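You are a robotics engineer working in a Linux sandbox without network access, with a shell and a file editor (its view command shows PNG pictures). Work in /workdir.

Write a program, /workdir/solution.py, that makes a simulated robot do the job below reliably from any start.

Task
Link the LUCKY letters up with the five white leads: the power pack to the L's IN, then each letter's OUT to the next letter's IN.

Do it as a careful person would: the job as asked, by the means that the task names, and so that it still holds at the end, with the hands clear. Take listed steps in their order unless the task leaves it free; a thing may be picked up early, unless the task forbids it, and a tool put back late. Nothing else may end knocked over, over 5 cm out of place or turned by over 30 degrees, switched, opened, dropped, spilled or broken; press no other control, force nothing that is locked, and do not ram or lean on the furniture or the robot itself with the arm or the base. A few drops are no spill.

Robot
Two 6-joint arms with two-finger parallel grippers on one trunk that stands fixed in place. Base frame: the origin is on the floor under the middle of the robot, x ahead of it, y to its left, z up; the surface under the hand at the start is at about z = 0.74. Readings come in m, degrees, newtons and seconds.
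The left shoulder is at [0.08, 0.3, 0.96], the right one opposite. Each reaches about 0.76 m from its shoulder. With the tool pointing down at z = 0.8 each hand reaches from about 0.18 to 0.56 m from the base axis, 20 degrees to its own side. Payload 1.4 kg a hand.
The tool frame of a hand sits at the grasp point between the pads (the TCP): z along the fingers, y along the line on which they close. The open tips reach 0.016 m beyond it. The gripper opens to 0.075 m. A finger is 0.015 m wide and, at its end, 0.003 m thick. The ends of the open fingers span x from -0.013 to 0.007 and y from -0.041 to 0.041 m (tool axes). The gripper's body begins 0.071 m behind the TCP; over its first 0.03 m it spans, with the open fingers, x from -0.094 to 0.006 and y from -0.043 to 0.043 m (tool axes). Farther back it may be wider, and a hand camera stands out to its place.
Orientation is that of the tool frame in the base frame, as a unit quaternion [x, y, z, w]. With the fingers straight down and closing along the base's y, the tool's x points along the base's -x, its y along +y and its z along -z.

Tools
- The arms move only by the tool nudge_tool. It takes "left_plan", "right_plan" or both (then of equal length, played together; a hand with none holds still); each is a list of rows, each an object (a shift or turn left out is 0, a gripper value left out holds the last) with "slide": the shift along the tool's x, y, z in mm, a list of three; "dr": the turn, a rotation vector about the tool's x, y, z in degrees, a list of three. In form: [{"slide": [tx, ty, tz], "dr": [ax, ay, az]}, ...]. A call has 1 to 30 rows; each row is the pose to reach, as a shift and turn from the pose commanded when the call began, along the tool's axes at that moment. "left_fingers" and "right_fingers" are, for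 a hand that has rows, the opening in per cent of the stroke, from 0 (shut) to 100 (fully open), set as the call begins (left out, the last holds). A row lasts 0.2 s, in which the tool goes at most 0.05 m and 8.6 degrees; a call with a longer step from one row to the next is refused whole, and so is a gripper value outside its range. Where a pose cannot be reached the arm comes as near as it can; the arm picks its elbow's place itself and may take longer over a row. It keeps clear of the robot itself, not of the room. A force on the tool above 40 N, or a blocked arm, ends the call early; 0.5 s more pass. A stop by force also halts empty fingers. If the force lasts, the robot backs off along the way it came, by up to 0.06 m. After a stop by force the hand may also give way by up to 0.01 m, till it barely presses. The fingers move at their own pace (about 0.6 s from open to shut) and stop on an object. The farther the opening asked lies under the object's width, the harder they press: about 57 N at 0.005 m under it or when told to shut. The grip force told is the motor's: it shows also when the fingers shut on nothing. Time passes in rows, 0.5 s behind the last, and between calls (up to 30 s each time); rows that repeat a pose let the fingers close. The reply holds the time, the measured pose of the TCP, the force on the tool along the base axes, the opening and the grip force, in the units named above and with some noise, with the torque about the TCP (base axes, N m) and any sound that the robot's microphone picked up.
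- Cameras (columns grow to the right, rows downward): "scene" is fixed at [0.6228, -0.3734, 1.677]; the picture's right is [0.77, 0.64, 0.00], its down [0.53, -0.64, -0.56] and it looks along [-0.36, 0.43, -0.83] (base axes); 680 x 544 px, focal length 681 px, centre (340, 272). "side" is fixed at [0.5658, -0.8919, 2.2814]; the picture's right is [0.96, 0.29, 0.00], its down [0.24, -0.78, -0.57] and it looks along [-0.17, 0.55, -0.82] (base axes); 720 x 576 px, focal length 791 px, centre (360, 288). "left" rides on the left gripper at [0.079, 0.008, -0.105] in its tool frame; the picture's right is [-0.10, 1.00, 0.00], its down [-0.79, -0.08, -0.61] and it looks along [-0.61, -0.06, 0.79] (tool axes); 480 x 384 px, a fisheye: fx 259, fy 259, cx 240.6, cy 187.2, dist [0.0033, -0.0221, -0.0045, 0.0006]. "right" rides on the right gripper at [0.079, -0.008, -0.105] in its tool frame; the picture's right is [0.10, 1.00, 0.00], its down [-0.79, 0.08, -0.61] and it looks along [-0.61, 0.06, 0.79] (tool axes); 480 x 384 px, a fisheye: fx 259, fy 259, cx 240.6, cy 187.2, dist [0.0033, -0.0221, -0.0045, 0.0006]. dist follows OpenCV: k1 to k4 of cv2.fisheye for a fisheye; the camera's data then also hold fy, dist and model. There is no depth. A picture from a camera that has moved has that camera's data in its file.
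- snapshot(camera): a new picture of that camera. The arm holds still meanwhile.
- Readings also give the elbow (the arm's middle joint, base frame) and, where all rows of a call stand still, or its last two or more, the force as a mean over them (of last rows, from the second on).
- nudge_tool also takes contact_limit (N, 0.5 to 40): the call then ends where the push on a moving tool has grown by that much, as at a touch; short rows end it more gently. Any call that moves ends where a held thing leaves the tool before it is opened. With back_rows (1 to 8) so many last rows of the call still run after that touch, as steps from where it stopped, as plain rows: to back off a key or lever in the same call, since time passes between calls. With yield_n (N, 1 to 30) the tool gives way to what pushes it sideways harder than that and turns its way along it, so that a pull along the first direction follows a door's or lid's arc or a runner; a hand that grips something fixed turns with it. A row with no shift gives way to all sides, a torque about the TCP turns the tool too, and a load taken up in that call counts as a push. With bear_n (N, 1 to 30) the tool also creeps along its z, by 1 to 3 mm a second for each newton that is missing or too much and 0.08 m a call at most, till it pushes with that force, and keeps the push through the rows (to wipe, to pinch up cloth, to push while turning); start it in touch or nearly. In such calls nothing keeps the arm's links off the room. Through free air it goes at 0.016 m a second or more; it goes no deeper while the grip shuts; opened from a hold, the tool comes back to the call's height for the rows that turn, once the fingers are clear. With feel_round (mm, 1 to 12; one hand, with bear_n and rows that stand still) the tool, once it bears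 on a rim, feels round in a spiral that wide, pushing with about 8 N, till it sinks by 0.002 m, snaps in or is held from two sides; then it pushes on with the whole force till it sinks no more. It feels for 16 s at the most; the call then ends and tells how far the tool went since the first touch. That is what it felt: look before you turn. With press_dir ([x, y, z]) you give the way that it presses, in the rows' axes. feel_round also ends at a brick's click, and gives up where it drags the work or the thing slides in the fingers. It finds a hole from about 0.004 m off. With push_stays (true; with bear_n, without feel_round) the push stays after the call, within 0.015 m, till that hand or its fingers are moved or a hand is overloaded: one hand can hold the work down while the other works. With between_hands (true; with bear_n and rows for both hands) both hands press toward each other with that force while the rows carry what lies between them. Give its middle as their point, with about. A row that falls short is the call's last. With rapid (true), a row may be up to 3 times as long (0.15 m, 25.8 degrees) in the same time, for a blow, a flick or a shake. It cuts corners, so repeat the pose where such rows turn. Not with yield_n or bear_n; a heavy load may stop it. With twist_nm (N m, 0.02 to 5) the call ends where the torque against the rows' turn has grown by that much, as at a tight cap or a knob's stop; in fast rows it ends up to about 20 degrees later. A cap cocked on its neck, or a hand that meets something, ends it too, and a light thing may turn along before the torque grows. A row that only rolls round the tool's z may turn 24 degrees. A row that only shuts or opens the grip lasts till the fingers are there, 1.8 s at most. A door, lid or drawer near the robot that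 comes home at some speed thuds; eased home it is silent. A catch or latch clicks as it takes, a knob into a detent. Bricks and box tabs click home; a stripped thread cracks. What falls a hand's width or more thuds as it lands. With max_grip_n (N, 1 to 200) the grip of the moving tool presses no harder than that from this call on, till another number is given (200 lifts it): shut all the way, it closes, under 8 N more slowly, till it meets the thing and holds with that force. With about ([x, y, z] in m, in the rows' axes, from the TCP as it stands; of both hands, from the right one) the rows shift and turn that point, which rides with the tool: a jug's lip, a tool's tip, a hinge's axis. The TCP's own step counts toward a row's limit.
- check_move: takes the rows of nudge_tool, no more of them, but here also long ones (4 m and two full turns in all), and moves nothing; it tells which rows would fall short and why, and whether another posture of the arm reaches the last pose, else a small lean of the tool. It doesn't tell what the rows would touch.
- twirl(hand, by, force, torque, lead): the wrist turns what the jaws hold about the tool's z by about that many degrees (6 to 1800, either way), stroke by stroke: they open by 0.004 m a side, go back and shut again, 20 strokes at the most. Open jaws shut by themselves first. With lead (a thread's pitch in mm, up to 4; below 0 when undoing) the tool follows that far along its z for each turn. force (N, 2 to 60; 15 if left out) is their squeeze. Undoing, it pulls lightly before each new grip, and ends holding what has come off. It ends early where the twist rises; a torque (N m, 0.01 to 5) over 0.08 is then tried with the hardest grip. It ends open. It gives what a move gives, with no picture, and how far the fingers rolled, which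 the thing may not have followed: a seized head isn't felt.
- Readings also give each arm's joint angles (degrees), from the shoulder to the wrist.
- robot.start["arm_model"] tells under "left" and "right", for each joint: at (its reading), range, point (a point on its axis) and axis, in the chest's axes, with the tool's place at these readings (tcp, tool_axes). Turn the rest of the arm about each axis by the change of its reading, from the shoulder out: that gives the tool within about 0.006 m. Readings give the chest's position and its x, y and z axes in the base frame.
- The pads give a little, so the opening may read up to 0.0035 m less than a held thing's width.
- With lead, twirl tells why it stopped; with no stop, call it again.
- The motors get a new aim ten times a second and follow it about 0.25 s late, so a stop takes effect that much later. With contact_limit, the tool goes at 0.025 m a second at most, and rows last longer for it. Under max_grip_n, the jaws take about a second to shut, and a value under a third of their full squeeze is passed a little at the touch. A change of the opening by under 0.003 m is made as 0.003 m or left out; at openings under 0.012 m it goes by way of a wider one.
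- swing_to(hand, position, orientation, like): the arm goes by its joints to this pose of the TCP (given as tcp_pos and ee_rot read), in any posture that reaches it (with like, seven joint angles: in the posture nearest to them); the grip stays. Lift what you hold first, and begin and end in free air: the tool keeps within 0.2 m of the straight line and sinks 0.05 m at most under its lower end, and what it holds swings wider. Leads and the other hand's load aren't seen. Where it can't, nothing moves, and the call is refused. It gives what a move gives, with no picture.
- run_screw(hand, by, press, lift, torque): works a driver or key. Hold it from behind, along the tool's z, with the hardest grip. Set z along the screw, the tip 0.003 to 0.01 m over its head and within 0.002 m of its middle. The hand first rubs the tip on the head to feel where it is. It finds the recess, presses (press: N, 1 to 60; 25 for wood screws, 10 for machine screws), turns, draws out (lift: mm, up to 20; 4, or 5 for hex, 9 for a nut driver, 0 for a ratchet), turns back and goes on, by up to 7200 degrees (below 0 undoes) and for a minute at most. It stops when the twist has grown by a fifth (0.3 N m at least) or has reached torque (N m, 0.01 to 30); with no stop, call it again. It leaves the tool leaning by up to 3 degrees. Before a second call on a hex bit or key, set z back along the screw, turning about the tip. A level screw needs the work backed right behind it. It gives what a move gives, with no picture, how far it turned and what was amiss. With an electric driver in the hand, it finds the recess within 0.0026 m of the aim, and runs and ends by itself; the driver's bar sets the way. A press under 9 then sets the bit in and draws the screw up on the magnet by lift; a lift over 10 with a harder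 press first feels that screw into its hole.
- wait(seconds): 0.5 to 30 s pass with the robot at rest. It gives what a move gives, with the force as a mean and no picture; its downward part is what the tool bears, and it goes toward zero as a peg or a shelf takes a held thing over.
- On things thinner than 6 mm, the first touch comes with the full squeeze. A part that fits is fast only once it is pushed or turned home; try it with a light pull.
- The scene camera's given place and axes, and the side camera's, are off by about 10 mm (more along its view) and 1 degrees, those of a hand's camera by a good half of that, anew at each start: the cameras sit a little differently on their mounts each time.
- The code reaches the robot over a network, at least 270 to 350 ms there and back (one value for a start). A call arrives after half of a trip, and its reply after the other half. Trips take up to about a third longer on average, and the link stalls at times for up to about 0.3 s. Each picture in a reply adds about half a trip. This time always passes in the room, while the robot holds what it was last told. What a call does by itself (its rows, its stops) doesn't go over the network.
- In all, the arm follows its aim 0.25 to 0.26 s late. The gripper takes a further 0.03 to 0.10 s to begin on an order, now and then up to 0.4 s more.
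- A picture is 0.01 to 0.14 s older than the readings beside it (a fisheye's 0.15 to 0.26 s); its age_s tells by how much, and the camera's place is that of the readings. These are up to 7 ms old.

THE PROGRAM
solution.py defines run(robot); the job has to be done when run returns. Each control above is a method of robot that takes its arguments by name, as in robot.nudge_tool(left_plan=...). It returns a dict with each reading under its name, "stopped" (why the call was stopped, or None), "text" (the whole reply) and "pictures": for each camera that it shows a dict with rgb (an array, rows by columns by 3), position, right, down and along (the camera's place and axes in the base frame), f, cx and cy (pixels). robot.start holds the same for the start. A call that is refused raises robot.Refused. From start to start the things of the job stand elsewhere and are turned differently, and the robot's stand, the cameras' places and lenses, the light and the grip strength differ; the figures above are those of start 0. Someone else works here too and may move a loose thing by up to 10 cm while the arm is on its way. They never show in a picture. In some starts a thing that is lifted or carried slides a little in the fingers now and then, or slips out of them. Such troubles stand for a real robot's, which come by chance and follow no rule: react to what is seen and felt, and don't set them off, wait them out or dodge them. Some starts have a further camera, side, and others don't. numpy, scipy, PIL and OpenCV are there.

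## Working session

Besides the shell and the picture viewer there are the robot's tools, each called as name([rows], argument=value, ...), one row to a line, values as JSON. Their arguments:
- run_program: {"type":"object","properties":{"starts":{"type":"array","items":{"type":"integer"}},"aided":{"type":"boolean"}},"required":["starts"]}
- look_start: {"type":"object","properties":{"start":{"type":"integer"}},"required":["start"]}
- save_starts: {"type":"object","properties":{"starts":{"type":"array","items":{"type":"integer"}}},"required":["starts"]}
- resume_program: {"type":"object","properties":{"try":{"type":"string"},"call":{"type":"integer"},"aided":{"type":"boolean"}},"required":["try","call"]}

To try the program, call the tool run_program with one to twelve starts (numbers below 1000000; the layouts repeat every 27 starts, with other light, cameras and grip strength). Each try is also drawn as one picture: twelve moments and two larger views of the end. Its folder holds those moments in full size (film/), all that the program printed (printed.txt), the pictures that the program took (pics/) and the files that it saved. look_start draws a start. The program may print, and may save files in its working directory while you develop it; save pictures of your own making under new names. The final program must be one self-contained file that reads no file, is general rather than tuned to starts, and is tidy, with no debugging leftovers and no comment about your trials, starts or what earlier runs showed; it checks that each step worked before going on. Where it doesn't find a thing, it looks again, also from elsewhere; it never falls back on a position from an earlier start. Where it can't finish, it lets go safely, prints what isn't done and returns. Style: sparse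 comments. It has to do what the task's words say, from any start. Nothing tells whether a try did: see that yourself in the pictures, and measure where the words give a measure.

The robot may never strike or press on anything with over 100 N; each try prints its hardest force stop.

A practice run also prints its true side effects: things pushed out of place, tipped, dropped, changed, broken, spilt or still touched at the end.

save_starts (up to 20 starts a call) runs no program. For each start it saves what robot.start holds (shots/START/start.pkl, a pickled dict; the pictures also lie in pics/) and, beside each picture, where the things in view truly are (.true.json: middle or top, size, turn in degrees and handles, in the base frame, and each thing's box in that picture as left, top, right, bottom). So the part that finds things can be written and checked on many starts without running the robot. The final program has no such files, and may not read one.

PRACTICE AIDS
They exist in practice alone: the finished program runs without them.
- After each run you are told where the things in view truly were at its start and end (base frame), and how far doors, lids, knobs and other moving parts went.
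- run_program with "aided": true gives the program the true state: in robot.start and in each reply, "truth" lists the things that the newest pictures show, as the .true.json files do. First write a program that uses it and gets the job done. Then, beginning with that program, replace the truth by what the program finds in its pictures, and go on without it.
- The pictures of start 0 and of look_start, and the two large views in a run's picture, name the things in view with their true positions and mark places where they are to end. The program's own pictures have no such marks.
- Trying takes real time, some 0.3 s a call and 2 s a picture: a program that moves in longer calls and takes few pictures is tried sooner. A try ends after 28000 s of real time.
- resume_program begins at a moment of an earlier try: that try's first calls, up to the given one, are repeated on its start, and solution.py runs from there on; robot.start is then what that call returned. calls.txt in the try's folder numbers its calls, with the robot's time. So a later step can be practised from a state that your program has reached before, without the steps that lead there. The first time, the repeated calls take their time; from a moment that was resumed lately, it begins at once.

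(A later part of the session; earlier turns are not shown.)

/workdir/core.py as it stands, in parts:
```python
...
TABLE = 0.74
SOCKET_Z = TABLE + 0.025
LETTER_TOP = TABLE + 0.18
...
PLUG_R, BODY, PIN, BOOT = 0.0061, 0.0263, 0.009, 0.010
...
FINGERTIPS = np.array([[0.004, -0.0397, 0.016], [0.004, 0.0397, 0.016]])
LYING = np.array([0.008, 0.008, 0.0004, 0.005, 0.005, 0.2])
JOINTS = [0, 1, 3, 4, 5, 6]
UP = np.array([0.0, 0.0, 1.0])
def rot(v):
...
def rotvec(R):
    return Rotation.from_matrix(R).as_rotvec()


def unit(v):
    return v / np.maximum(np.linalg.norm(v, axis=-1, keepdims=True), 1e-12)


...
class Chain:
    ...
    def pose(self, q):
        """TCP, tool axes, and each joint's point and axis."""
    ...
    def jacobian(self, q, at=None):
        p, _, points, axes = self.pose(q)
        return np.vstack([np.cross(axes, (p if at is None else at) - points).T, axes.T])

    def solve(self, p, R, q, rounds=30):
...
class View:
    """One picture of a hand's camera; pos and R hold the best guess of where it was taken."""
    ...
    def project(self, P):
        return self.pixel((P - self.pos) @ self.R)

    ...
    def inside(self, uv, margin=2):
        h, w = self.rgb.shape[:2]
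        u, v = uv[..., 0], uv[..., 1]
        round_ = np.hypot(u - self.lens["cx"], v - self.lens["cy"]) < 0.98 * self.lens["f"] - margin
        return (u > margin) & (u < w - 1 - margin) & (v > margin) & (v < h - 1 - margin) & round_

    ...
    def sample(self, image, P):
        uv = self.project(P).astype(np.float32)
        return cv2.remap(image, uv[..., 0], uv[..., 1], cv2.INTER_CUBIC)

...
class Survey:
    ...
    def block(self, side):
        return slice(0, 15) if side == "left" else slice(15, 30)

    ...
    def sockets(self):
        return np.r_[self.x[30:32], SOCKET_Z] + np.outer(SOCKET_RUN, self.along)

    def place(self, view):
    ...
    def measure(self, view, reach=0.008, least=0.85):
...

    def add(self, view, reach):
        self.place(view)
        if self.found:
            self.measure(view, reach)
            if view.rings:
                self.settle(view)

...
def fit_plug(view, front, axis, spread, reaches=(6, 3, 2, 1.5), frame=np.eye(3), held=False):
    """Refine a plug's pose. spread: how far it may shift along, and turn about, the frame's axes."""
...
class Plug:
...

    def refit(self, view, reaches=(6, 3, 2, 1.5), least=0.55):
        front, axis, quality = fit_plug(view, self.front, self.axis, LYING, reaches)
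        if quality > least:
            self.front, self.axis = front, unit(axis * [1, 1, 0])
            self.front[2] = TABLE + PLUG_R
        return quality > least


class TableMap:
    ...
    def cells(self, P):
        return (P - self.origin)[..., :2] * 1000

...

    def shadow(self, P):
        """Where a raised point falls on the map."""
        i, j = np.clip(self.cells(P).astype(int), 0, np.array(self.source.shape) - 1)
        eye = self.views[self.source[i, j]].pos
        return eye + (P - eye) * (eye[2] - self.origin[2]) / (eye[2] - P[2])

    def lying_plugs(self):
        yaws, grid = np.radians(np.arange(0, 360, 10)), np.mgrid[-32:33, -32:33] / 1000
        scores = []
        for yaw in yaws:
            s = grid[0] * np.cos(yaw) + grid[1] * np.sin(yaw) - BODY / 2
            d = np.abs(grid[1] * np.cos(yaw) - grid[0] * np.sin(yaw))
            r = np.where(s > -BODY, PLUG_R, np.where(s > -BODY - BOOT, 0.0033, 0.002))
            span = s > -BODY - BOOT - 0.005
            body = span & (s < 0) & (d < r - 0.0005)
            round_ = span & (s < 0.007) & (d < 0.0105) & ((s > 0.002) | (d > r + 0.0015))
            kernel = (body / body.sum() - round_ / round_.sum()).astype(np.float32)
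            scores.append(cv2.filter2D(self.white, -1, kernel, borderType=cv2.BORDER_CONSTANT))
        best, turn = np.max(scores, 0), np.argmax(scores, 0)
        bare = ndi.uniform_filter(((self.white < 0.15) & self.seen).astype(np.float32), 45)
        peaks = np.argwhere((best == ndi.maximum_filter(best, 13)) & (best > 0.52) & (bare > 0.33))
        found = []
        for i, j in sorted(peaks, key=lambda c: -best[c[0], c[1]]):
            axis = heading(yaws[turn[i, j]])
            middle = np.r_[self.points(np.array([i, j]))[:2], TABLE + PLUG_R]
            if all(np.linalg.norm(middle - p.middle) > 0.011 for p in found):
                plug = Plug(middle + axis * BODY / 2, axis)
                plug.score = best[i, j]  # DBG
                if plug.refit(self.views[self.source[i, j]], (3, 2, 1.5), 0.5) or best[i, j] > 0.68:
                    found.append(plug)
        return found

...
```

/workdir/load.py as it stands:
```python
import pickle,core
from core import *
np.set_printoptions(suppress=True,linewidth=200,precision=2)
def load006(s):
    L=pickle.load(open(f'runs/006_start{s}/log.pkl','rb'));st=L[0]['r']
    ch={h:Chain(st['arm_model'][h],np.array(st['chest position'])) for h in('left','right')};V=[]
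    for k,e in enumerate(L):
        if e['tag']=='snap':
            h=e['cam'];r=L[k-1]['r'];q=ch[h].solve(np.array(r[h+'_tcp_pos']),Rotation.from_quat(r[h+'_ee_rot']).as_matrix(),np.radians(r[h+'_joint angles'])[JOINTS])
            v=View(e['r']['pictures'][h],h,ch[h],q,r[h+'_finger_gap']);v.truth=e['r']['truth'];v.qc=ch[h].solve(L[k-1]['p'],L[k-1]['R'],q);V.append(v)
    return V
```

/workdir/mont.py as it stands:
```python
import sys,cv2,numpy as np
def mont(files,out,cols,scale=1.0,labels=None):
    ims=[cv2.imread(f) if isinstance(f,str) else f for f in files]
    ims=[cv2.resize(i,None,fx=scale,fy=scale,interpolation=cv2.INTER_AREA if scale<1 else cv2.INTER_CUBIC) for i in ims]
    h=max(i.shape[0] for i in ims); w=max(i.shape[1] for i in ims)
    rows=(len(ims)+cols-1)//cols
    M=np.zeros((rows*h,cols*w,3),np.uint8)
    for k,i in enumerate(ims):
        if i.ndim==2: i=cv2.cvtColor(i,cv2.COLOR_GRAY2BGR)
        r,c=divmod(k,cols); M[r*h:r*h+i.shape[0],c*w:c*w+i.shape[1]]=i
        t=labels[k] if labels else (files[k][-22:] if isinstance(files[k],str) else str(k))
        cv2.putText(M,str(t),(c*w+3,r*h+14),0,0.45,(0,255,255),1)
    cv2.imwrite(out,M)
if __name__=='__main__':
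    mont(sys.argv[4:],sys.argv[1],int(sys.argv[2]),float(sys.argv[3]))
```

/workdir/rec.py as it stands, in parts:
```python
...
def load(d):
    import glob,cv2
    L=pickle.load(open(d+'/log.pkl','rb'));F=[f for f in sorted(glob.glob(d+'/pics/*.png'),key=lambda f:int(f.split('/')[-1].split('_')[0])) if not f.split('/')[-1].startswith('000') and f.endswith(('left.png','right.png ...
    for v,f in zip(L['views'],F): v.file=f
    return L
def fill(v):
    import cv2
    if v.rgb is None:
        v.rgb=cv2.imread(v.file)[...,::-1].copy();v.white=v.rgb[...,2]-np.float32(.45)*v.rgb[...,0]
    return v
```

```bash
cd /workdir && cut -c1-200 $(ls -d runs/* | tail -1)/out.txt
```

```text
[6] 46 0 0.300 cam(0.170,0.770)ody 0.318 cam(0.188,0.796)ody 0.318 cam(0.188,0.826)ody 0.318 cam(0.188,0.856)ody ok ok
[12] 46 35 0.276 cam(0.165,0.770)ody 0.300 cam(0.189,0.796)ody 0.300 cam(0.189,0.826)ody 0.300 cam(0.189,0.856)ody ok ok
[18] 20 0 0.294 cam(0.184,0.825)ody 0.294 cam(0.184,0.852)ody ok ok ok ok
[24] 0 0 0.234 cam(0.155,0.858)ody ok ok ok ok ok
[30] -15 0 ok ok ok ok ok ok
[36] 0 60 0.216 cam(0.170,0.858)ody 0.216 cam(0.170,0.885)ody 0.216 cam(0.170,0.915)ody 0.204 cam(0.158,0.945)ody 0.198 cam(0.152,0.975)ody ok
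[42] 0 -60 0.216 cam(0.183,0.858)ody 0.216 cam(0.183,0.885)ody 0.210 cam(0.177,0.915)ody 0.204 cam(0.171,0.945)ody 0.198 cam(0.165,0.975)ody ok
[45] 0.275 8 0 tip [-1.1  -1.83 -1.6 ] dq [ 0.26  0.22  0.31 -0.54 -0.01  0.02] s [-1  1 -1  1 -1 -1]
[46] 0.275 8 1 tip [-1.1  -0.85 -1.3 ] dq [ 0.2   0.15  0.3  -0.45  0.19  0.25] s 
[47] 0.275 8 2 tip [ 0.87 -0.58 -0.  ] dq [-0.04  0.1  -0.41  0.5  -0.28 -0.29] s 
[48] 0.275 8 3 tip [-0.2   0.61 -0.86] dq [-0.02  0.19  0.24 -0.58  0.15  0.04] s 
[49] 0.275 8 4 tip [ 0.47 -0.54 -0.26] dq [-0.04  0.1  -0.3   0.39 -0.28 -0.29] s 
[50] 0.275 8 5 tip [-0.78 -0.88 -0.42] dq [ 0.08  0.01  0.36 -0.53 -0.13 -0.12] s 
[51]    on [-0.18 -0.78 -1.12]
[52]    on [-0.6  -0.58 -0.47]
[53]    on [ 0.24 -0.38  0.76]
[54] 0.275 16 0 tip [-1.7  -0.72 -1.5 ] dq [ 0.    0.09  0.49 -0.6  -0.25 -0.02] s [-1  1 -1  1 -1 -1]
[55] 0.275 16 1 tip [-1.51 -0.98 -1.35] dq [ 0.08  0.08  0.32 -0.31 -0.19 -0.21] s 
[56] 0.275 16 2 tip [-0.4   0.48 -0.9 ] dq [ 0.04  0.15  0.13 -0.27  0.27  0.3 ] s 
[57] 0.275 16 3 tip [0.37 0.   0.08] dq [-0.17  0.04 -0.02 -0.09 -0.37 -0.14] s 
[58] 0.275 16 4 tip [0.65 0.56 0.22] dq [-0.06  0.07 -0.01 -0.21  0.1   0.27] s 
[59] 0.275 16 5 tip [ 0.32 -1.18  0.17] dq [ 0.11  0.   -0.2   0.28 -0.12 -0.08] s 
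[60]    on [ 0.63 -0.98  0.82]
[61]    on [-0.18 -0.58  0.37]
[62]    on [-0.78 -0.88 -0.23]
[63] 0.275 4 0 tip [-1.25 -0.97 -2.28] dq [ 0.01  0.29  0.05  0.   -0.31 -0.1 ] s [-1  1 -1  1 -1 -1]
[64] 0.275 4 1 tip [-0.73 -1.   -2.2 ] dq [-0.1   0.37  0.08 -0.27 -0.58 -0.35] s 
[65] 0.275 4 2 tip [-0.26  1.3   1.15] dq [ 0.06 -0.26  0.31 -0.32  0.56  0.31] s 
[66] 0.275 4 3 tip [-0.89 -0.02  0.81] dq [ 0.19 -0.29  0.32 -0.16  0.4   0.14] s 
[67] 0.275 4 4 tip [ 0.26 -0.58  0.53] dq [ 0.1  -0.05  0.06 -0.16  0.03 -0.05] s 
[68] 0.275 4 5 tip [ 0.25 -0.69 -0.83] dq [ 0.11  0.19 -0.4   0.57  0.06  0.1 ] s 
[69]    on [-0.25 -0.69 -0.33]
[70]    on [ 0.25 -0.39 -0.73]
[71]    on [-0.25 -0.39 -1.13]
[75] 0.02 8 0 tip [-1.23 -0.68 -0.2 ] dq [ 0.09 -0.08  0.05  0.17 -0.19  0.07] s [-1  1 -1  1 -1 -1]
[76] 0.02 8 1 tip [-2.38 -0.66 -0.42] dq [ 0.36 -0.13  0.45 -0.3   0.31  0.  ] s 
[77] 0.02 8 2 tip [ 0.77 -0.2   0.6 ] dq [-0.12  0.03 -0.4   0.53 -0.16  0.36] s 
[78] 0.02 8 3 tip [ 0.21  0.55 -0.57] dq [-0.07  0.09 -0.07  0.08 -0.05 -0.15] s 
[79] 0.02 8 4 tip [ 0.11 -0.23  0.26] dq [-0.02 -0.05  0.03 -0.07 -0.1  -0.01] s 
[80] 0.02 8 5 tip [-0.43  0.07  0.47] dq [-0.04 -0.24  0.37 -0.36 -0.21 -0.15] s 
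[81]    on [-0.13 -0.73  0.07]
[82]    on [-0.46  0.77 -0.5 ]
[83]    on [ 0.07 -0.23  0.27]
[84] 0.02 16 0 tip [-2.41 -0.53 -0.05] dq [ 0.2  -0.28  0.44 -0.1  -0.09  0.01] s [-1  1 -1  1 -1 -1]
[85] 0.02 16 1 tip [-1.51 -0.45  0.15] dq [ 0.16 -0.15  0.14  0.15  0.    0.07] s 
[86] 0.02 16 2 tip [-0.39 -0.22 -0.17] dq [ 0.12  0.06 -0.05  0.09  0.23  0.2 ] s 
[87] 0.02 16 3 tip [ 0.17  0.55 -0.01] dq [-0.1  -0.14  0.43 -0.64 -0.18 -0.51] s 
[88] 0.02 16 4 tip [-1.59  0.03 -0.59] dq [ 0.1  -0.19  0.58 -0.5  -0.05  0.21] s 
[89] 0.02 16 5 tip [ 1.24 -0.05  0.59] dq [-0.08  0.15 -0.55  0.58  0.06  0.2 ] s 
[90]    on [0.84 0.07 0.59]
[91]    on [0.04 0.26 0.49]
[92]    on [ 0.12  0.35 -0.67]
[93] 0.02 4 0 tip [-1.3  -0.93  0.  ] dq [ 0.16 -0.12  0.23 -0.17 -0.06 -0.08] s [-1  1 -1  1 -1 -1]
[94] 0.02 4 1 tip [-2.2  -0.19  0.1 ] dq [ 0.22 -0.27  0.46 -0.15  0.06 -0.04] s 
[95] 0.02 4 2 tip [ 0.61 -1.43  0.53] dq [ 0.03  0.07 -0.23  0.02 -0.09  0.15] s 
[96] 0.02 4 3 tip [0.12 0.21 0.87] dq [-0.08 -0.21  0.2  -0.2  -0.18 -0.32] s 
[97] 0.02 4 4 tip [ 0.77 -0.53 -0.56] dq [-0.02  0.31 -0.58  0.56 -0.    0.18] s 
[98] 0.02 4 5 tip [ 0.51 -0.35 -0.03] dq [ 0.01  0.11 -0.16  0.03  0.07  0.1 ] s 
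[99]    on [-0.49  0.74 -0.73]
[100]    on [-1.11  1.42 -1.  ]
[101]    on [-0.08  0.65 -0.13]
[104] STOP stopped in row 4 (left hand): the force on the tool passed its limit at 44 N (the readings are from after the stop); the commanded pose is now the measured one
[105] STOP stopped in row 3 (left hand): the force on the tool passed its limit at 40 N (the readings are from after the stop); the commanded pose is now the measured one
[105] 0.15 8 0 tip [-16.38  -6.03  38.02] dq [ 2.69 -7.96  2.42  4.84  3.31  1.32] s [-1  1 -1  1 -1 -1]
[106] STOP stopped in row 7 (left hand): the force on the tool passed its limit at 41 N (the readings are from after the stop); the commanded pose is now the measured one
[106] 0.15 8 1 tip [-16.4   -6.62  35.45] dq [ 2.89 -7.58  3.22  3.05  3.69  1.61] s 
[107] STOP stopped in row 3 (left hand): the force on the tool passed its limit at 52 N (the readings are from after the stop); the commanded pose is now the measured one
[107] 0.15 8 2 tip [-16.39  -6.35  34.91] dq [ 3.13 -7.36  3.1   3.09  4.39  1.59] s 
[108] STOP stopped in row 3 (left hand): the force on the tool passed its limit at 64 N (the readings are from after the stop); the commanded pose is now the measured one
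[108] 0.15 8 3 tip [-14.83  -5.07  33.64] dq [ 3.32 -6.74  2.28  3.78  5.43  1.58] s 
[109] STOP stopped in row 3 (left hand): the force on the tool passed its limit at 56 N (the readings are from after the stop); the commanded pose is now the measured one
[109] 0.15 8 4 tip [-17.12  -2.63  34.98] dq [ 3.24 -7.35  2.82  4.03  5.6   1.34] s 
[110] STOP stopped in row 3 (left hand): the force on the tool passed its limit at 49 N (the readings are from after the stop); the commanded pose is now the measured one
[110] 0.15 8 5 tip [-15.9   -1.98  32.6 ] dq [ 3.4  -6.62  2.3   4.1   6.35  1.38] s 
[111] STOP stopped in row 3 (left hand): the force on the tool passed its limit at 55 N (the readings are from after the stop); the commanded pose is now the measured one
[111]    on [-19.14  -0.14  31.95]
[112] STOP stopped in row 3 (left hand): the force on the tool passed its limit at 48 N (the readings are from after the stop); the commanded pose is now the measured one
[112]    on [-22.35   1.07  32.1 ]
[113] STOP stopped in row 3 (left hand): the force on the tool passed its limit at 59 N (the readings are from after the stop); the commanded pose is now the measured one
[113]    on [-25.41   2.8   31.64]
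[114] STOP stopped in row 7 (left hand): the force on the tool passed its limit at 40 N (the readings are from after the stop); the commanded pose is now the measured one
[114] 0.15 16 0 tip [-16.44  -3.55  32.09] dq [ 3.55 -6.73  3.39  2.19  6.11  0.65] s [-1  1 -1  1 -1 -1]
[115] STOP stopped in row 7 (left hand): the force on the tool passed its limit at 40 N (the readings are from after the stop); the commanded pose is now the measured one
[115] 0.15 16 1 tip [-16.44  -3.8   31.79] dq [ 3.6  -6.65  3.35  2.19  6.19  0.8 ] s 
[116] STOP stopped in row 3 (left hand): the force on the tool passed its limit at 49 N (the readings are from after the stop); the commanded pose is now the measured one
[116] 0.15 16 2 tip [-16.44  -3.77  31.79] dq [ 3.68 -6.6   3.25  2.33  6.43  1.05] s 
[117] STOP stopped in row 3 (left hand): the force on the tool passed its limit at 49 N (the readings are from after the stop); the commanded pose is now the measured one
[117] 0.15 16 3 tip [-15.95  -3.86  32.05] dq [ 3.71 -6.54  3.05  2.52  6.56  1.04] s 
[118] STOP stopped in row 3 (left hand): the force on the tool passed its limit at 49 N (the readings are from after the stop); the commanded pose is now the measured one
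[118] 0.15 16 4 tip [-18.03  -4.62  31.06] dq [ 3.99 -6.59  3.46  2.26  6.85  1.22] s 
[119] STOP stopped in row 3 (left hand): the force on the tool passed its limit at 56 N (the readings are from after the stop); the commanded pose is now the measured one
[119] 0.15 16 5 tip [-14.26  -3.03  31.06] dq [ 3.64 -6.08  2.46  2.87  6.82  1.04] s 
[120] STOP stopped in row 3 (left hand): the force on the tool passed its limit at 50 N (the readings are from after the stop); the commanded pose is now the measured one
[120]    on [-17.6   -1.79  30.66]
[121] STOP stopped in row 3 (left hand): the force on the tool passed its limit at 50 N (the readings are from after the stop); the commanded pose is now the measured one
[121]    on [-20.73  -0.82  30.52]
[122] STOP stopped in row 3 (left hand): the force on the tool passed its limit at 49 N (the readings are from after the stop); the commanded pose is now the measured one
[122]    on [-24.16   0.24  30.39]
[123] STOP stopped in row 8 (left hand): the force on the tool passed its limit at 44 N (the readings are from after the stop); the commanded pose is now the measured one
[123] 0.15 4 0 tip [-16.65  -2.03  31.03] dq [ 3.86 -6.38  3.15  2.47  7.33  0.79] s [-1  1 -1  1 -1 -1]
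[124] STOP stopped in row 7 (left hand): the force on the tool passed its limit at 43 N (the readings are from after the stop); the commanded pose is now the measured one
[124] 0.15 4 1 tip [-16.33  -2.82  31.07] dq [ 3.74 -6.43  3.35  2.03  6.84  0.69] s 
[125] STOP stopped in row 3 (left hand): the force on the tool passed its limit at 50 N (the readings are from after the stop); the commanded pose is now the measured one
[125] 0.15 4 2 tip [-16.23  -3.25  31.07] dq [ 3.71 -6.44  3.37  1.96  6.66  0.84] s 
[126] STOP stopped in row 3 (left hand): the force on the tool passed its limit at 65 N (the readings are from after the stop); the commanded pose is now the measured one
[126] 0.15 4 3 tip [-17.57  -2.17  28.83] dq [ 3.76 -6.21  3.45  2.06  6.96  0.99] s 
[127] STOP stopped in row 3 (left hand): the force on the tool passed its limit at 54 N (the readings are from after the stop); the commanded pose is now the measured one
[127] 0.15 4 4 tip [-15.86  -2.7   29.83] dq [ 3.64 -6.14  2.82  2.71  6.71  1.24] s 
[128] STOP stopped in row 3 (left hand): the force on the tool passed its limit at 49 N (the readings are from after the stop); the commanded pose is now the measured one
[128] 0.15 4 5 tip [-17.14  -5.    30.39] dq [ 4.16 -6.2   2.69  3.13  7.36  1.8 ] s 
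[129] STOP stopped in row 3 (left hand): the force on the tool passed its limit at 48 N (the readings are from after the stop); the commanded pose is now the measured one
[129]    on [-20.69  -4.33  30.42]
[130] STOP stopped in row 3 (left hand): the force on the tool passed its limit at 50 N (the readings are from after the stop); the commanded pose is now the measured one
[130]    on [-24.13  -3.12  30.14]
[131] STOP stopped in row 3 (left hand): the force on the tool passed its limit at 49 N (the readings are from after the stop); the commanded pose is now the measured one
[131]    on [-27.81  -2.02  29.81]
[134] swing [ 8.4 -7.4  7.1] [-0.26 -0.44  0.81  1.81  0.66 -0.29]
[135] swing [-7.6  2.3 -4.7] [-0.42  0.57 -0.88 -1.07 -0.79 -0.81]
```

```bash
cd /workdir && cat > a1.py <<'E'
import rec,numpy as np
from core import *
L=rec.load('runs/012_start0');C=L['calls'];st=L['start']
ch=Chain(st['arm_model']['left'],np.array(st['chest position']))
def rd(r):
    R=Rotation.from_quat(r['left_ee_rot']).as_matrix();j=np.radians(r['left_joint angles'])[JOINTS]
    return np.array(r['left_tcp_pos']),R,j,ch.solve(np.array(r['left_tcp_pos']),R,j,3)
p,R,j,q=rd(st);p,R=ch.pose(q)[:2];aim=q
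for i,(k,kw,r) in enumerate(C[:101]):
    if k!='nudge_tool': continue
    row=kw['left_plan'][-1];p,R=p+R@np.array(row['slide'])/1000,R@rot(np.radians(row['dr']))
    aim=ch.solve(p,R,aim);pm,Rm,j,q=rd(r)
    if 44<=i<72: print(i+1,'solved-read',np.degrees(q-j),'lag',np.degrees(aim-q),'pos',(p-pm)*1000,'rot',np.degrees(rotvec(R@Rm.T)))
E
python3 a1.py
```

```text
45 solved-read [-0.01 -0.01 -0.02  0.03 -0.04 -0.03] lag [-0.51  0.93 -1.01  1.16 -0.64 -0.58] pos [ 0.71  1.96 -3.92] rot [ 0.05  1.11 -0.35]
46 solved-read [-0.07  0.02 -0.02  0.02 -0.04 -0.  ] lag [-0.45  1.   -1.    1.07 -0.84 -0.81] pos [ 0.71  1.16 -4.22] rot [ 0.08  1.11 -0.71]
47 solved-read [-0.01  0.07 -0.04 -0.03  0.09 -0.03] lag [-0.41  0.9  -0.59  0.57 -0.56 -0.52] pos [-0.19  1.57 -4.31] rot [ 0.04  0.9  -0.35]
48 solved-read [ 0.03  0.03 -0.05 -0.02  0.03  0.01] lag [-0.41  0.76 -1.04  1.4  -0.85 -0.7 ] pos [ 0.5   0.83 -3.31] rot [-0.    1.16 -0.68]
49 solved-read [-0.01  0.01 -0.08  0.08 -0.04 -0.06] lag [-0.38  0.75 -0.62  0.72 -0.49 -0.39] pos [-0.11  1.46 -3.61] rot [ 0.    0.88 -0.24]
50 solved-read [ 0.    0.02 -0.14  0.15 -0.   -0.01] lag [-0.48  0.8  -1.13  1.44 -0.5  -0.42] pos [ 0.93  2.04 -3.22] rot [ 0.03  1.14 -0.17]
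51 solved-read [ 0.03  0.11 -0.08  0.1   0.04  0.04] lag [-0.45  0.55 -1.01  1.57 -0.48 -0.4 ] pos [ 0.31  1.96 -2.55] rot [ 0.03  1.14 -0.17]
52 solved-read [ 0.05 -0.07 -0.04  0.15 -0.02 -0.01] lag [-0.42  0.78 -0.98  1.21 -0.45 -0.38] pos [ 0.69  1.79 -3.29] rot [ 0.03  1.03 -0.17]
53 solved-read [-0.04 -0.04  0.03 -0.01  0.03  0.02] lag [-0.38  0.9  -0.98  1.35 -0.44 -0.34] pos [-0.14  1.63 -4.45] rot [ 0.03  1.29 -0.17]
54 solved-read [ 0.03 -0.04 -0.04  0.07  0.02  0.04] lag [-0.25  1.06 -1.19  1.22 -0.4  -0.54] pos [ 1.31  0.86 -4.02] rot [ 0.2   1.11 -0.41]
55 solved-read [ 0.01  0.04 -0.01  0.06 -0.02 -0.06] lag [-0.33  1.07 -1.02  0.93 -0.46 -0.35] pos [ 1.11  1.06 -4.22] rot [ 0.01  1.   -0.24]
56 solved-read [-0.03  0.02  0.   -0.    0.04 -0.04] lag [-0.37  0.93 -1.15  1.2  -0.73 -0.65] pos [ 1.51  0.77 -3.32] rot [ 0.03  1.01 -0.61]
57 solved-read [-0.1   0.11 -0.06 -0.01 -0.2  -0.09] lag [-0.18  0.96 -1.07  1.15 -0.22 -0.36] pos [ 0.96  0.79 -3.81] rot [ 0.19  1.06 -0.23]
58 solved-read [-0.05  0.08 -0.02  0.01 -0.07 -0.02] lag [-0.21  0.92 -1.07  1.32 -0.51 -0.7 ] pos [ 0.51  0.42 -3.94] rot [ 0.24  1.19 -0.65]
59 solved-read [ 0.05  0.04 -0.05  0.01  0.13  0.05] lag [-0.35  0.95 -0.88  0.93 -0.34 -0.48] pos [ 0.49  1.69 -4.07] rot [ 0.19  1.01 -0.23]
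60 solved-read [ 0.01 -0.   -0.06  0.05  0.07  0.09] lag [-0.25  1.04 -0.89  0.96 -0.22 -0.56] pos [ 0.17  1.51 -4.71] rot [ 0.34  1.12 -0.29]
61 solved-read [-0.01  0.01 -0.07  0.05 -0.01  0.02] lag [-0.19  1.08 -1.01  0.94 -0.17 -0.52] pos [ 0.95  1.13 -4.35] rot [ 0.34  1.01 -0.29]
62 solved-read [ 0.01  0.01  0.06 -0.07 -0.    0.03] lag [-0.26  1.03 -1.17  1.14 -0.21 -0.57] pos [ 1.51  1.46 -3.81] rot [ 0.34  1.01 -0.29]
63 solved-read [ 0.04  0.06 -0.08 -0.03  0.06  0.06] lag [-0.26  0.86 -0.75  0.62 -0.34 -0.46] pos [ 0.81  1.06 -3.42] rot [ 0.15  0.75 -0.31]
64 solved-read [ 0.03  0.03 -0.15  0.1  -0.   -0.09] lag [-0.15  0.78 -0.78  0.89 -0.07 -0.21] pos [ 0.31  0.96 -3.42] rot [ 0.17  0.9  -0.05]
65 solved-read [-0.01  0.01  0.08 -0.05  0.03 -0.03] lag [-0.21  1.04 -1.09  1.22 -0.63 -0.53] pos [ 0.62 -0.04 -4.41] rot [ 0.03  1.21 -0.61]
66 solved-read [ 0.01 -0.04  0.02 -0.01  0.12  0.05] lag [-0.37  1.2  -1.25  1.22 -0.75 -0.51] pos [ 1.37  0.61 -4.64] rot [-0.07  1.21 -0.52]
67 solved-read [-0.07 -0.05  0.07 -0.16 -0.12 -0.02] lag [-0.37  1.11 -1.15  1.3  -0.59 -0.39] pos [ 0.67  1.08 -4.73] rot [-0.03  1.28 -0.32]
68 solved-read [ 0.01  0.06 -0.11  0.12  0.01 -0.07] lag [-0.44  0.9  -0.72  0.65 -0.63 -0.52] pos [ 0.48  1.5  -3.86] rot [-0.01  0.85 -0.37]
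69 solved-read [ 0.07  0.02 -0.14  0.19  0.08  0.  ] lag [-0.45  1.08 -0.82  0.56 -0.64 -0.52] pos [ 0.96  1.52 -4.4 ] rot [-0.01  0.85 -0.37]
70 solved-read [ 0.06  0.03 -0.08  0.11  0.1  -0.08] lag [-0.38  0.92 -0.72  0.62 -0.59 -0.48] pos [ 0.44  1.25 -4.05] rot [-0.01  0.85 -0.37]
71 solved-read [ 0.02 -0.01  0.02  0.05  0.07 -0.1 ] lag [-0.39  0.91 -0.85  0.76 -0.6  -0.48] pos [ 0.9   1.28 -3.71] rot [-0.01  0.85 -0.37]
72 solved-read [ 0.02  0.02 -0.07  0.05  0.02  0.05] lag [ 0.07 -0.99 -0.73  2.04 -0.1  -0.19] pos [-0.63 -0.57  5.5 ] rot [ 0.1   0.32 -0.27]
```

```bash
cd /workdir && cat > a2.py <<'E'
import rec,numpy as np,cv2
from core import *
L=rec.load('runs/010_start0');S=L['S'];V=L['views']
def bulbs(v):
    a=v.rgb.astype(np.float32);m=((a[...,1]>150)&(a[...,0]>170)).astype(np.uint8)
    n,l,s,c=cv2.connectedComponentsWithStats(m);return c[1:][(s[1:,4]>15)&(s[1:,4]<400)]
# plane sweep: colour agreement of the red letters between views
vs=[rec.fill(v) for v in V[:8]]
for v in vs: S.place(v)
y=np.arange(0.32,-0.05,-0.001);z=np.arange(0.94,0.74,-0.001)
rows=[]
for d in (0.0,0.01,0.02):
    P=np.stack(np.broadcast_arrays(S.x[30]+d,y[None],z[:,None]),-1)
    im=[v.sample(v.rgb,P).astype(float)*v.inside(v.project(P))[...,None] for v in (vs[3],vs[4],vs[5],vs[6])]
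    w=sum(v.inside(v.project(P))[...,None] for v in (vs[3],vs[4],vs[5],vs[6]))
    rows.append(sum(im)/np.maximum(w,1))
im=np.vstack(rows).astype(np.uint8);im=cv2.resize(im,None,fx=1.6,fy=1.6)
cv2.imwrite('v/a.png',np.hstack([im,cv2.resize(np.vstack([vs[5].rgb,vs[4].rgb]),(600,im.shape[0]))])[...,::-1])
E
python3 a2.py
```

```text
(no output)
```

View /workdir/v/a.png

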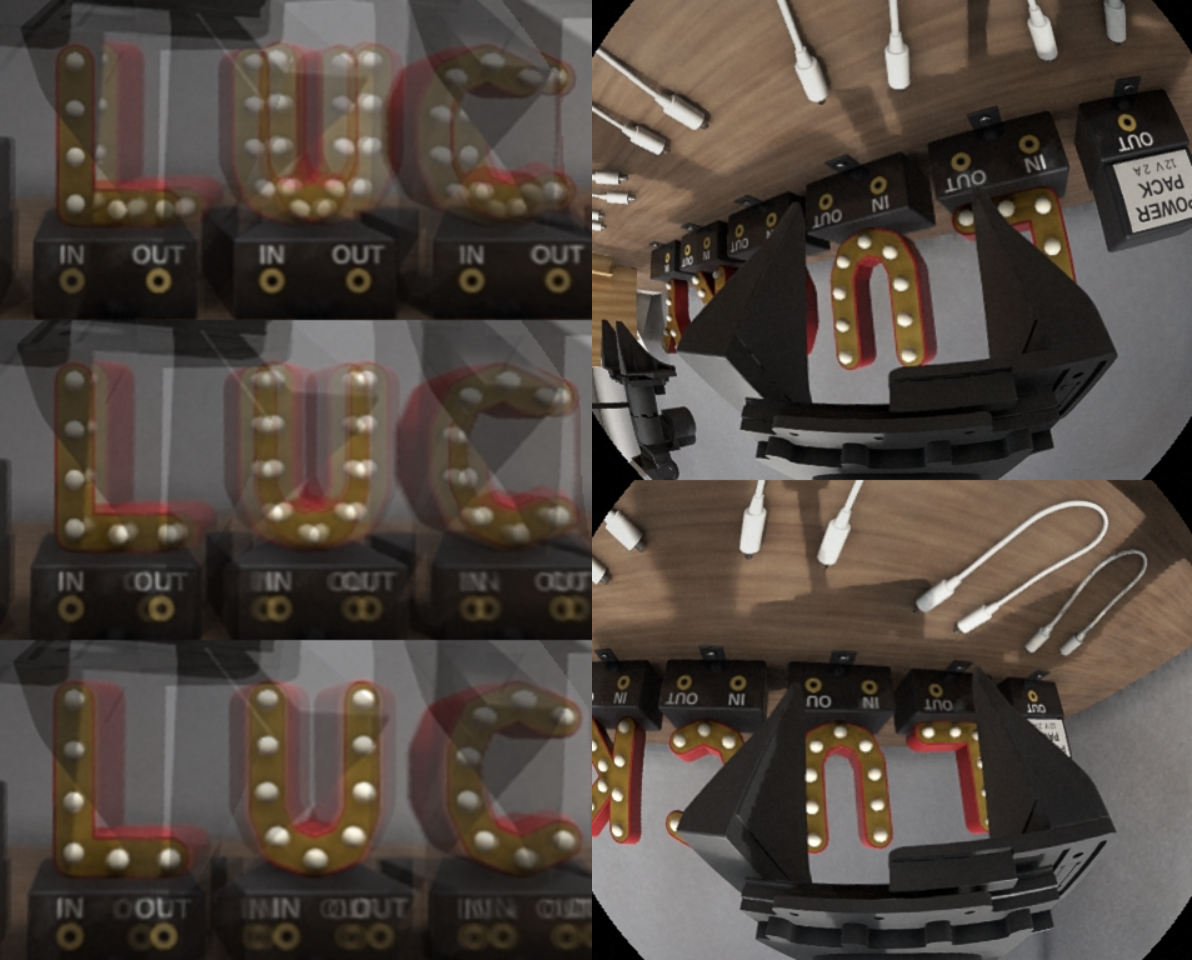

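```bash
cd /workdir && cp hand.py hand_old.py && cp job.py job_old.py && cp core.py core_old.py && cat > hand.py <<'E'
from core import *


class Hand:
    """One arm, moved in the surveyed frame, with the friction of its joints allowed for."""

    STIFFNESS = np.array([80.0, 80, 80, 10, 10, 10])
    FRICTION = np.radians([0.3, 1.05, 0.85, 0.85, 0.55, 0.52])
    CAMERA = np.array([0.079, 0, -0.105])
    HULL = np.array([[x, y * s, z] for s in (-1, 1) for x, y, z in [
        (-0.008, 0.015, 0.016), (-0.094, 0.043, -0.071), (0.006, 0.043, -0.071), (-0.094, 0.043, -0.101),
        (0.1, 0.035, -0.09), (0.1, 0.035, -0.13), (-0.08, 0.04, -0.2), (-0.044, 0.045, -0.24)]])

    def __init__(self, robot, side, survey):
        self.robot, self.side, self.survey = robot, side, survey
        self.sign = 1 if side == "left" else -1
        self.chain = Chain(robot.start["arm_model"][side], np.array(robot.start["chest position"]))
        self.read(robot.start)
        self.aim, self.slack = self.q, np.zeros(6)
        self.up, self.down = self.FRICTION, -self.FRICTION
        self.home, self.parked = self.q, True

    def read(self, reply):
        R = Rotation.from_quat(reply[self.side + "_ee_rot"]).as_matrix()
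        q = np.radians(reply[self.side + "_joint angles"])[JOINTS]
        self.q = self.chain.solve(np.array(reply[self.side + "_tcp_pos"]), R, q, 3)
        self.force = np.array(reply[self.side + "_ft_force"])
        self.gap = reply[self.side + "_finger_gap"]

    def pose(self, q=None):
        x = self.survey.x[self.survey.block(self.side)]
        p, R = self.chain.pose((self.q if q is None else q) + x[:6] + self.slack)[:2]
        return p + x[12:], R

    def joints(self, p, R, q=None):
        x = self.survey.x[self.survey.block(self.side)]
        offset = x[:6] + self.slack
        return self.chain.solve(p - x[12:], R, (self.q if q is None else q) + offset) - offset

    def strain(self, p, R):
        """How awkward a low pose is for this arm: inf if it is out of reach, or too near the row or the trunk."""
        hull = p + self.HULL @ R.T
        depth, run = ((hull - self.survey.sockets()[0]) @ np.array([self.survey.inward, self.survey.along]).T).T
        room = np.where(hull[:, 2] > LETTER_TOP, 1, np.where(hull[:, 2] > SOCKET_Z + 0.04, 0.009, 0))
        if (depth > room).any() or (self.sign * hull[:, 1]).min() < -0.2 or run.min() < -0.2 or run.max() > 0.82:
            return np.inf
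        q = self.joints(p, R, self.home)
        p1, R1 = self.pose(q)
        margin = np.minimum(q - self.chain.range[:, 0], self.chain.range[:, 1] - q).min()
        tcp, axes = self.chain.pose(q)[:2]
        camera = tcp + axes @ self.CAMERA
        if (np.linalg.norm(p1 - p) + np.abs(R1 - R).max() > 1e-3 or margin < np.radians(4) or q[2] < np.radians(25)
                or camera[0] < (0.196 if camera[2] < 0.848 or abs(axes[1, 0]) > 0.5 else 0.172)):
            return np.inf
        return 0.1 / margin + 0.3 / q[2] + max(0, 0.05 - self.sign * p[1]) * 8

    def slide(self, way):
        """Joint rates that shift the tool along a direction."""
        return np.linalg.solve(self.chain.jacobian(self.q), np.r_[way, 0, 0, 0])

    def send(self, aims, fingers=None):
        """Play joint aims as rows; returns whether all of them ran."""
        aims = [q for a, b in zip([self.aim] + aims, aims) for q in self.between(a, b)]
        while aims:
            p0, R0 = self.chain.pose(self.aim)[:2]
            part, aims, before = aims[:30], aims[30:], self.q
            rows = [{"slide": (R0.T @ (p - p0) * 1000).tolist(), "dr": np.degrees(rotvec(R0.T @ R)).tolist()}
                    for p, R, *_ in map(self.chain.pose, part)]
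            order = {self.side + "_plan": rows}
            if fingers is not None:
                order[self.side + "_fingers"] = fingers
            reply = self.robot.nudge_tool(**order)
            self.read(reply)
            if reply["stopped"]:
                self.aim = self.q
                return False
            if "out of reach" in reply["text"]:
                self.aim = self.q + np.clip(4 * (self.q - before), -self.FRICTION, self.FRICTION)
                return False
            self.aim = part[-1]
            self.learn(self.q - before)
        return True

    def between(self, a, b):
        (p0, R0), (p1, R1) = self.chain.pose(a)[:2], self.chain.pose(b)[:2]
        if np.linalg.norm(p1 - p0) < 0.046 and np.linalg.norm(rotvec(R0.T @ R1)) < np.radians(8):
            return [b]
        return self.between(a, (a + b) / 2) + self.between((a + b) / 2, b)

    def learn(self, moved):
        """A joint that moved now trails its aim by just its friction."""
        lag, least = self.aim - self.q, np.radians(0.12)
        up = np.where(moved > least, lag, np.maximum(self.up, lag))
        down = np.where(moved < -least, lag, np.minimum(self.down, lag))
        self.down = np.where(moved > least, np.minimum(down, up - self.FRICTION), down)
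        self.up = np.where(moved < -least, np.maximum(up, down + self.FRICTION), up)

    def move(self, p, R, pace=0.025, hold=1, fingers=None):
        """Along a straight line, by so much a row."""
        self.up, self.down = self.FRICTION, -self.FRICTION
        (p0, R0), q, aims = self.pose(), self.q, []
        turn, lead = rotvec(R0.T @ R), np.clip(self.aim - q, self.down, self.up)
        n = int(np.ceil(max(np.linalg.norm(p - p0) / pace, np.linalg.norm(turn) / np.radians(5), 1)))
        for k in range(1, n + 1):
            last, q = q, self.joints(p0 + (p - p0) * k / n, R0 @ rot(turn * k / n), q)
            lead = np.clip(lead + 4 * (q - last), self.down, self.up)
            aims.append(q + lead)
        return self.send(aims + aims[-1:] * hold, fingers)

    def travel(self, p, R, fingers=None):
        """Go there by way of a height at which the gripper's body clears the letters."""
        self.parked = False
        here, now = self.pose()
        farthest = self.survey.x[30] - 0.035 if self.survey.found else 1
        if here[2] < 0.84 and not self.move(np.r_[min(here[0], farthest), here[1], 0.865], now, hold=0):
            return False
        if p[2] < 0.84 and not self.move(np.r_[min(p[0], farthest), p[1], 0.865], R, 0.035, 0, fingers):
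            return False
        return self.move(p, R, 0.02 if p[2] < 0.84 else 0.035, 3, fingers)

    def step(self, p, R):
        """A small move: each joint that has to turn is led by the friction it last showed."""
        d, least = self.joints(p, R) - self.q, np.radians(0.05)
        rest = np.clip(self.aim - self.q, 0.7 * self.down + 0.3 * self.up, 0.3 * self.down + 0.7 * self.up)
        return self.send([self.q + np.where(d > least, self.up + 0.8 * d, np.where(d < -least, self.down + 0.8 * d, rest))])

    def run_up(self, q, way):
        """Back off and come to q along a direction, each joint turning one way only, so that its lag repeats."""
        slide = self.slide(way)
        lead, back = np.sign(slide) * self.FRICTION, slide * 0.009 + np.sign(slide) * np.radians(0.3)
        ramp = [q + lead - back * (1 - t) ** 1.5 for t in np.linspace(0, 1, 9)]
        return self.send([q - back - lead] * 3 + [q - back] + ramp + ramp[-1:])

    def look(self):
        picture = self.robot.snapshot(camera=self.side)["pictures"][self.side]
        view = View(picture, self.side, self.chain, self.q, self.gap)
        self.survey.add(view)
        self.slack = view.slack
        return view
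E
python3 - <<'E'
s=open('/workdir/core.py').read()
s=s.replace('''    def add(self, view, reach):
        self.place(view)
        if self.found:
            self.measure(view, reach)''','''    def add(self, view):
        self.place(view)
        if self.found:
            self.measure(view)''')
s=s.replace('''    def refit(self, view, reaches=(6, 3, 2, 1.5), least=0.55):
        front, axis, quality = fit_plug(view, self.front, self.axis, LYING, reaches)
        if quality > least:
            self.front, self.axis = front, unit(axis * [1, 1, 0])
            self.front[2] = TABLE + PLUG_R
        return quality > least
''','''    def refit(self, view, along, up, reaches, least=0.45):
        """Correct the place from a picture, by about so much along the plug and upward."""
        frame = np.array([self.axis, np.cross(UP, self.axis), UP]).T
        spread = np.array([along, 0.008, up, 0.005, 0.02, 0.2])
        front, axis, quality = fit_plug(view, self.front, self.axis, spread, reaches, frame)
        self.last = (front - self.front) @ frame * 1000, quality  # DBG
        if quality > least:
            middle, self.axis = front - axis * BODY / 2, unit(axis * [1, 1, 0])
            self.front = middle + self.axis * BODY / 2
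        return quality > least
''')
s=s.replace("LYING = np.array([0.008, 0.008, 0.0004, 0.005, 0.005, 0.2])\n","")
s=s.replace("plug.refit(self.views[self.source[i, j]], (3, 2, 1.5), 0.5)","plug.refit(self.views[self.source[i, j]], 0.008, 0.0002, (3, 2, 1.5), 0.5)")
s=s.replace('''    def shadow(self, P):
        """Where a raised point falls on the map."""
        i, j = np.clip(self.cells(P).astype(int), 0, np.array(self.source.shape) - 1)
        eye = self.views[self.source[i, j]].pos
        return eye + (P - eye) * (eye[2] - self.origin[2]) / (eye[2] - P[2])
''','''    def shadow(self, P, by=None):
        """Where a raised point falls on the map, in the view that shows the place by."""
        i, j = np.clip(self.cells(P if by is None else by).astype(int), 0, np.array(self.source.shape) - 1)
        eye = self.views[self.source[i, j]].pos
        return eye + (P - eye) * (eye[2] - self.origin[2]) / (eye[2] - P[2])
''')
open('/workdir/core.py','w').write(s)
E
cat t6.py | head -30
```

```text
from load import *
from mont import mont
import time
def draw(T,P):
    im=cv2.cvtColor((T.white*200+T.seen*40).astype(np.uint8),cv2.COLOR_GRAY2BGR)
    c=lambda p:tuple(np.round(T.cells(p)[::-1]).astype(int))
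    for i,p in enumerate(P):
        cv2.arrowedLine(im,c(p.front-p.axis*BODY),c(p.front+p.axis*PIN),(0,0,255) if p.socket is None else (255,0,255),1);cv2.putText(im,'%.2f'%getattr(p,'score',0),c(p.front+p.axis*.02),0,.35,(0,255,0))
        if p.mate is not None and P.index(p.mate)>i:
            cv2.line(im,c(p.middle),c(p.mate.middle),(255,200,0));cv2.putText(im,'%.0f/%.0f %d'%(T.costs[i,P.index(p.mate)],np.sort(T.costs[i])[1],T.length[id(p),id(p.mate)]),c(p.middle/2+p.mate.middle/2+[-.03,-.03,0]),0,.4,(0,255,255))
    return im
if __name__=='__main__':
  ims=[]
  for s in(0,1,2,3,7,9):
    S,V=pickle.load(open(f'cal{s}.pkl','rb'))
    t=time.time();T=TableMap(V[:5]+V[21:26],S.x[30]);t1=time.time();P=T.lying_plugs();t2=time.time();T.pair(P);print(t1-t,t2-t1,time.time()-t2)
    ims.append(draw(T,P))
  mont(ims,'v/a.png',2,.8)
```

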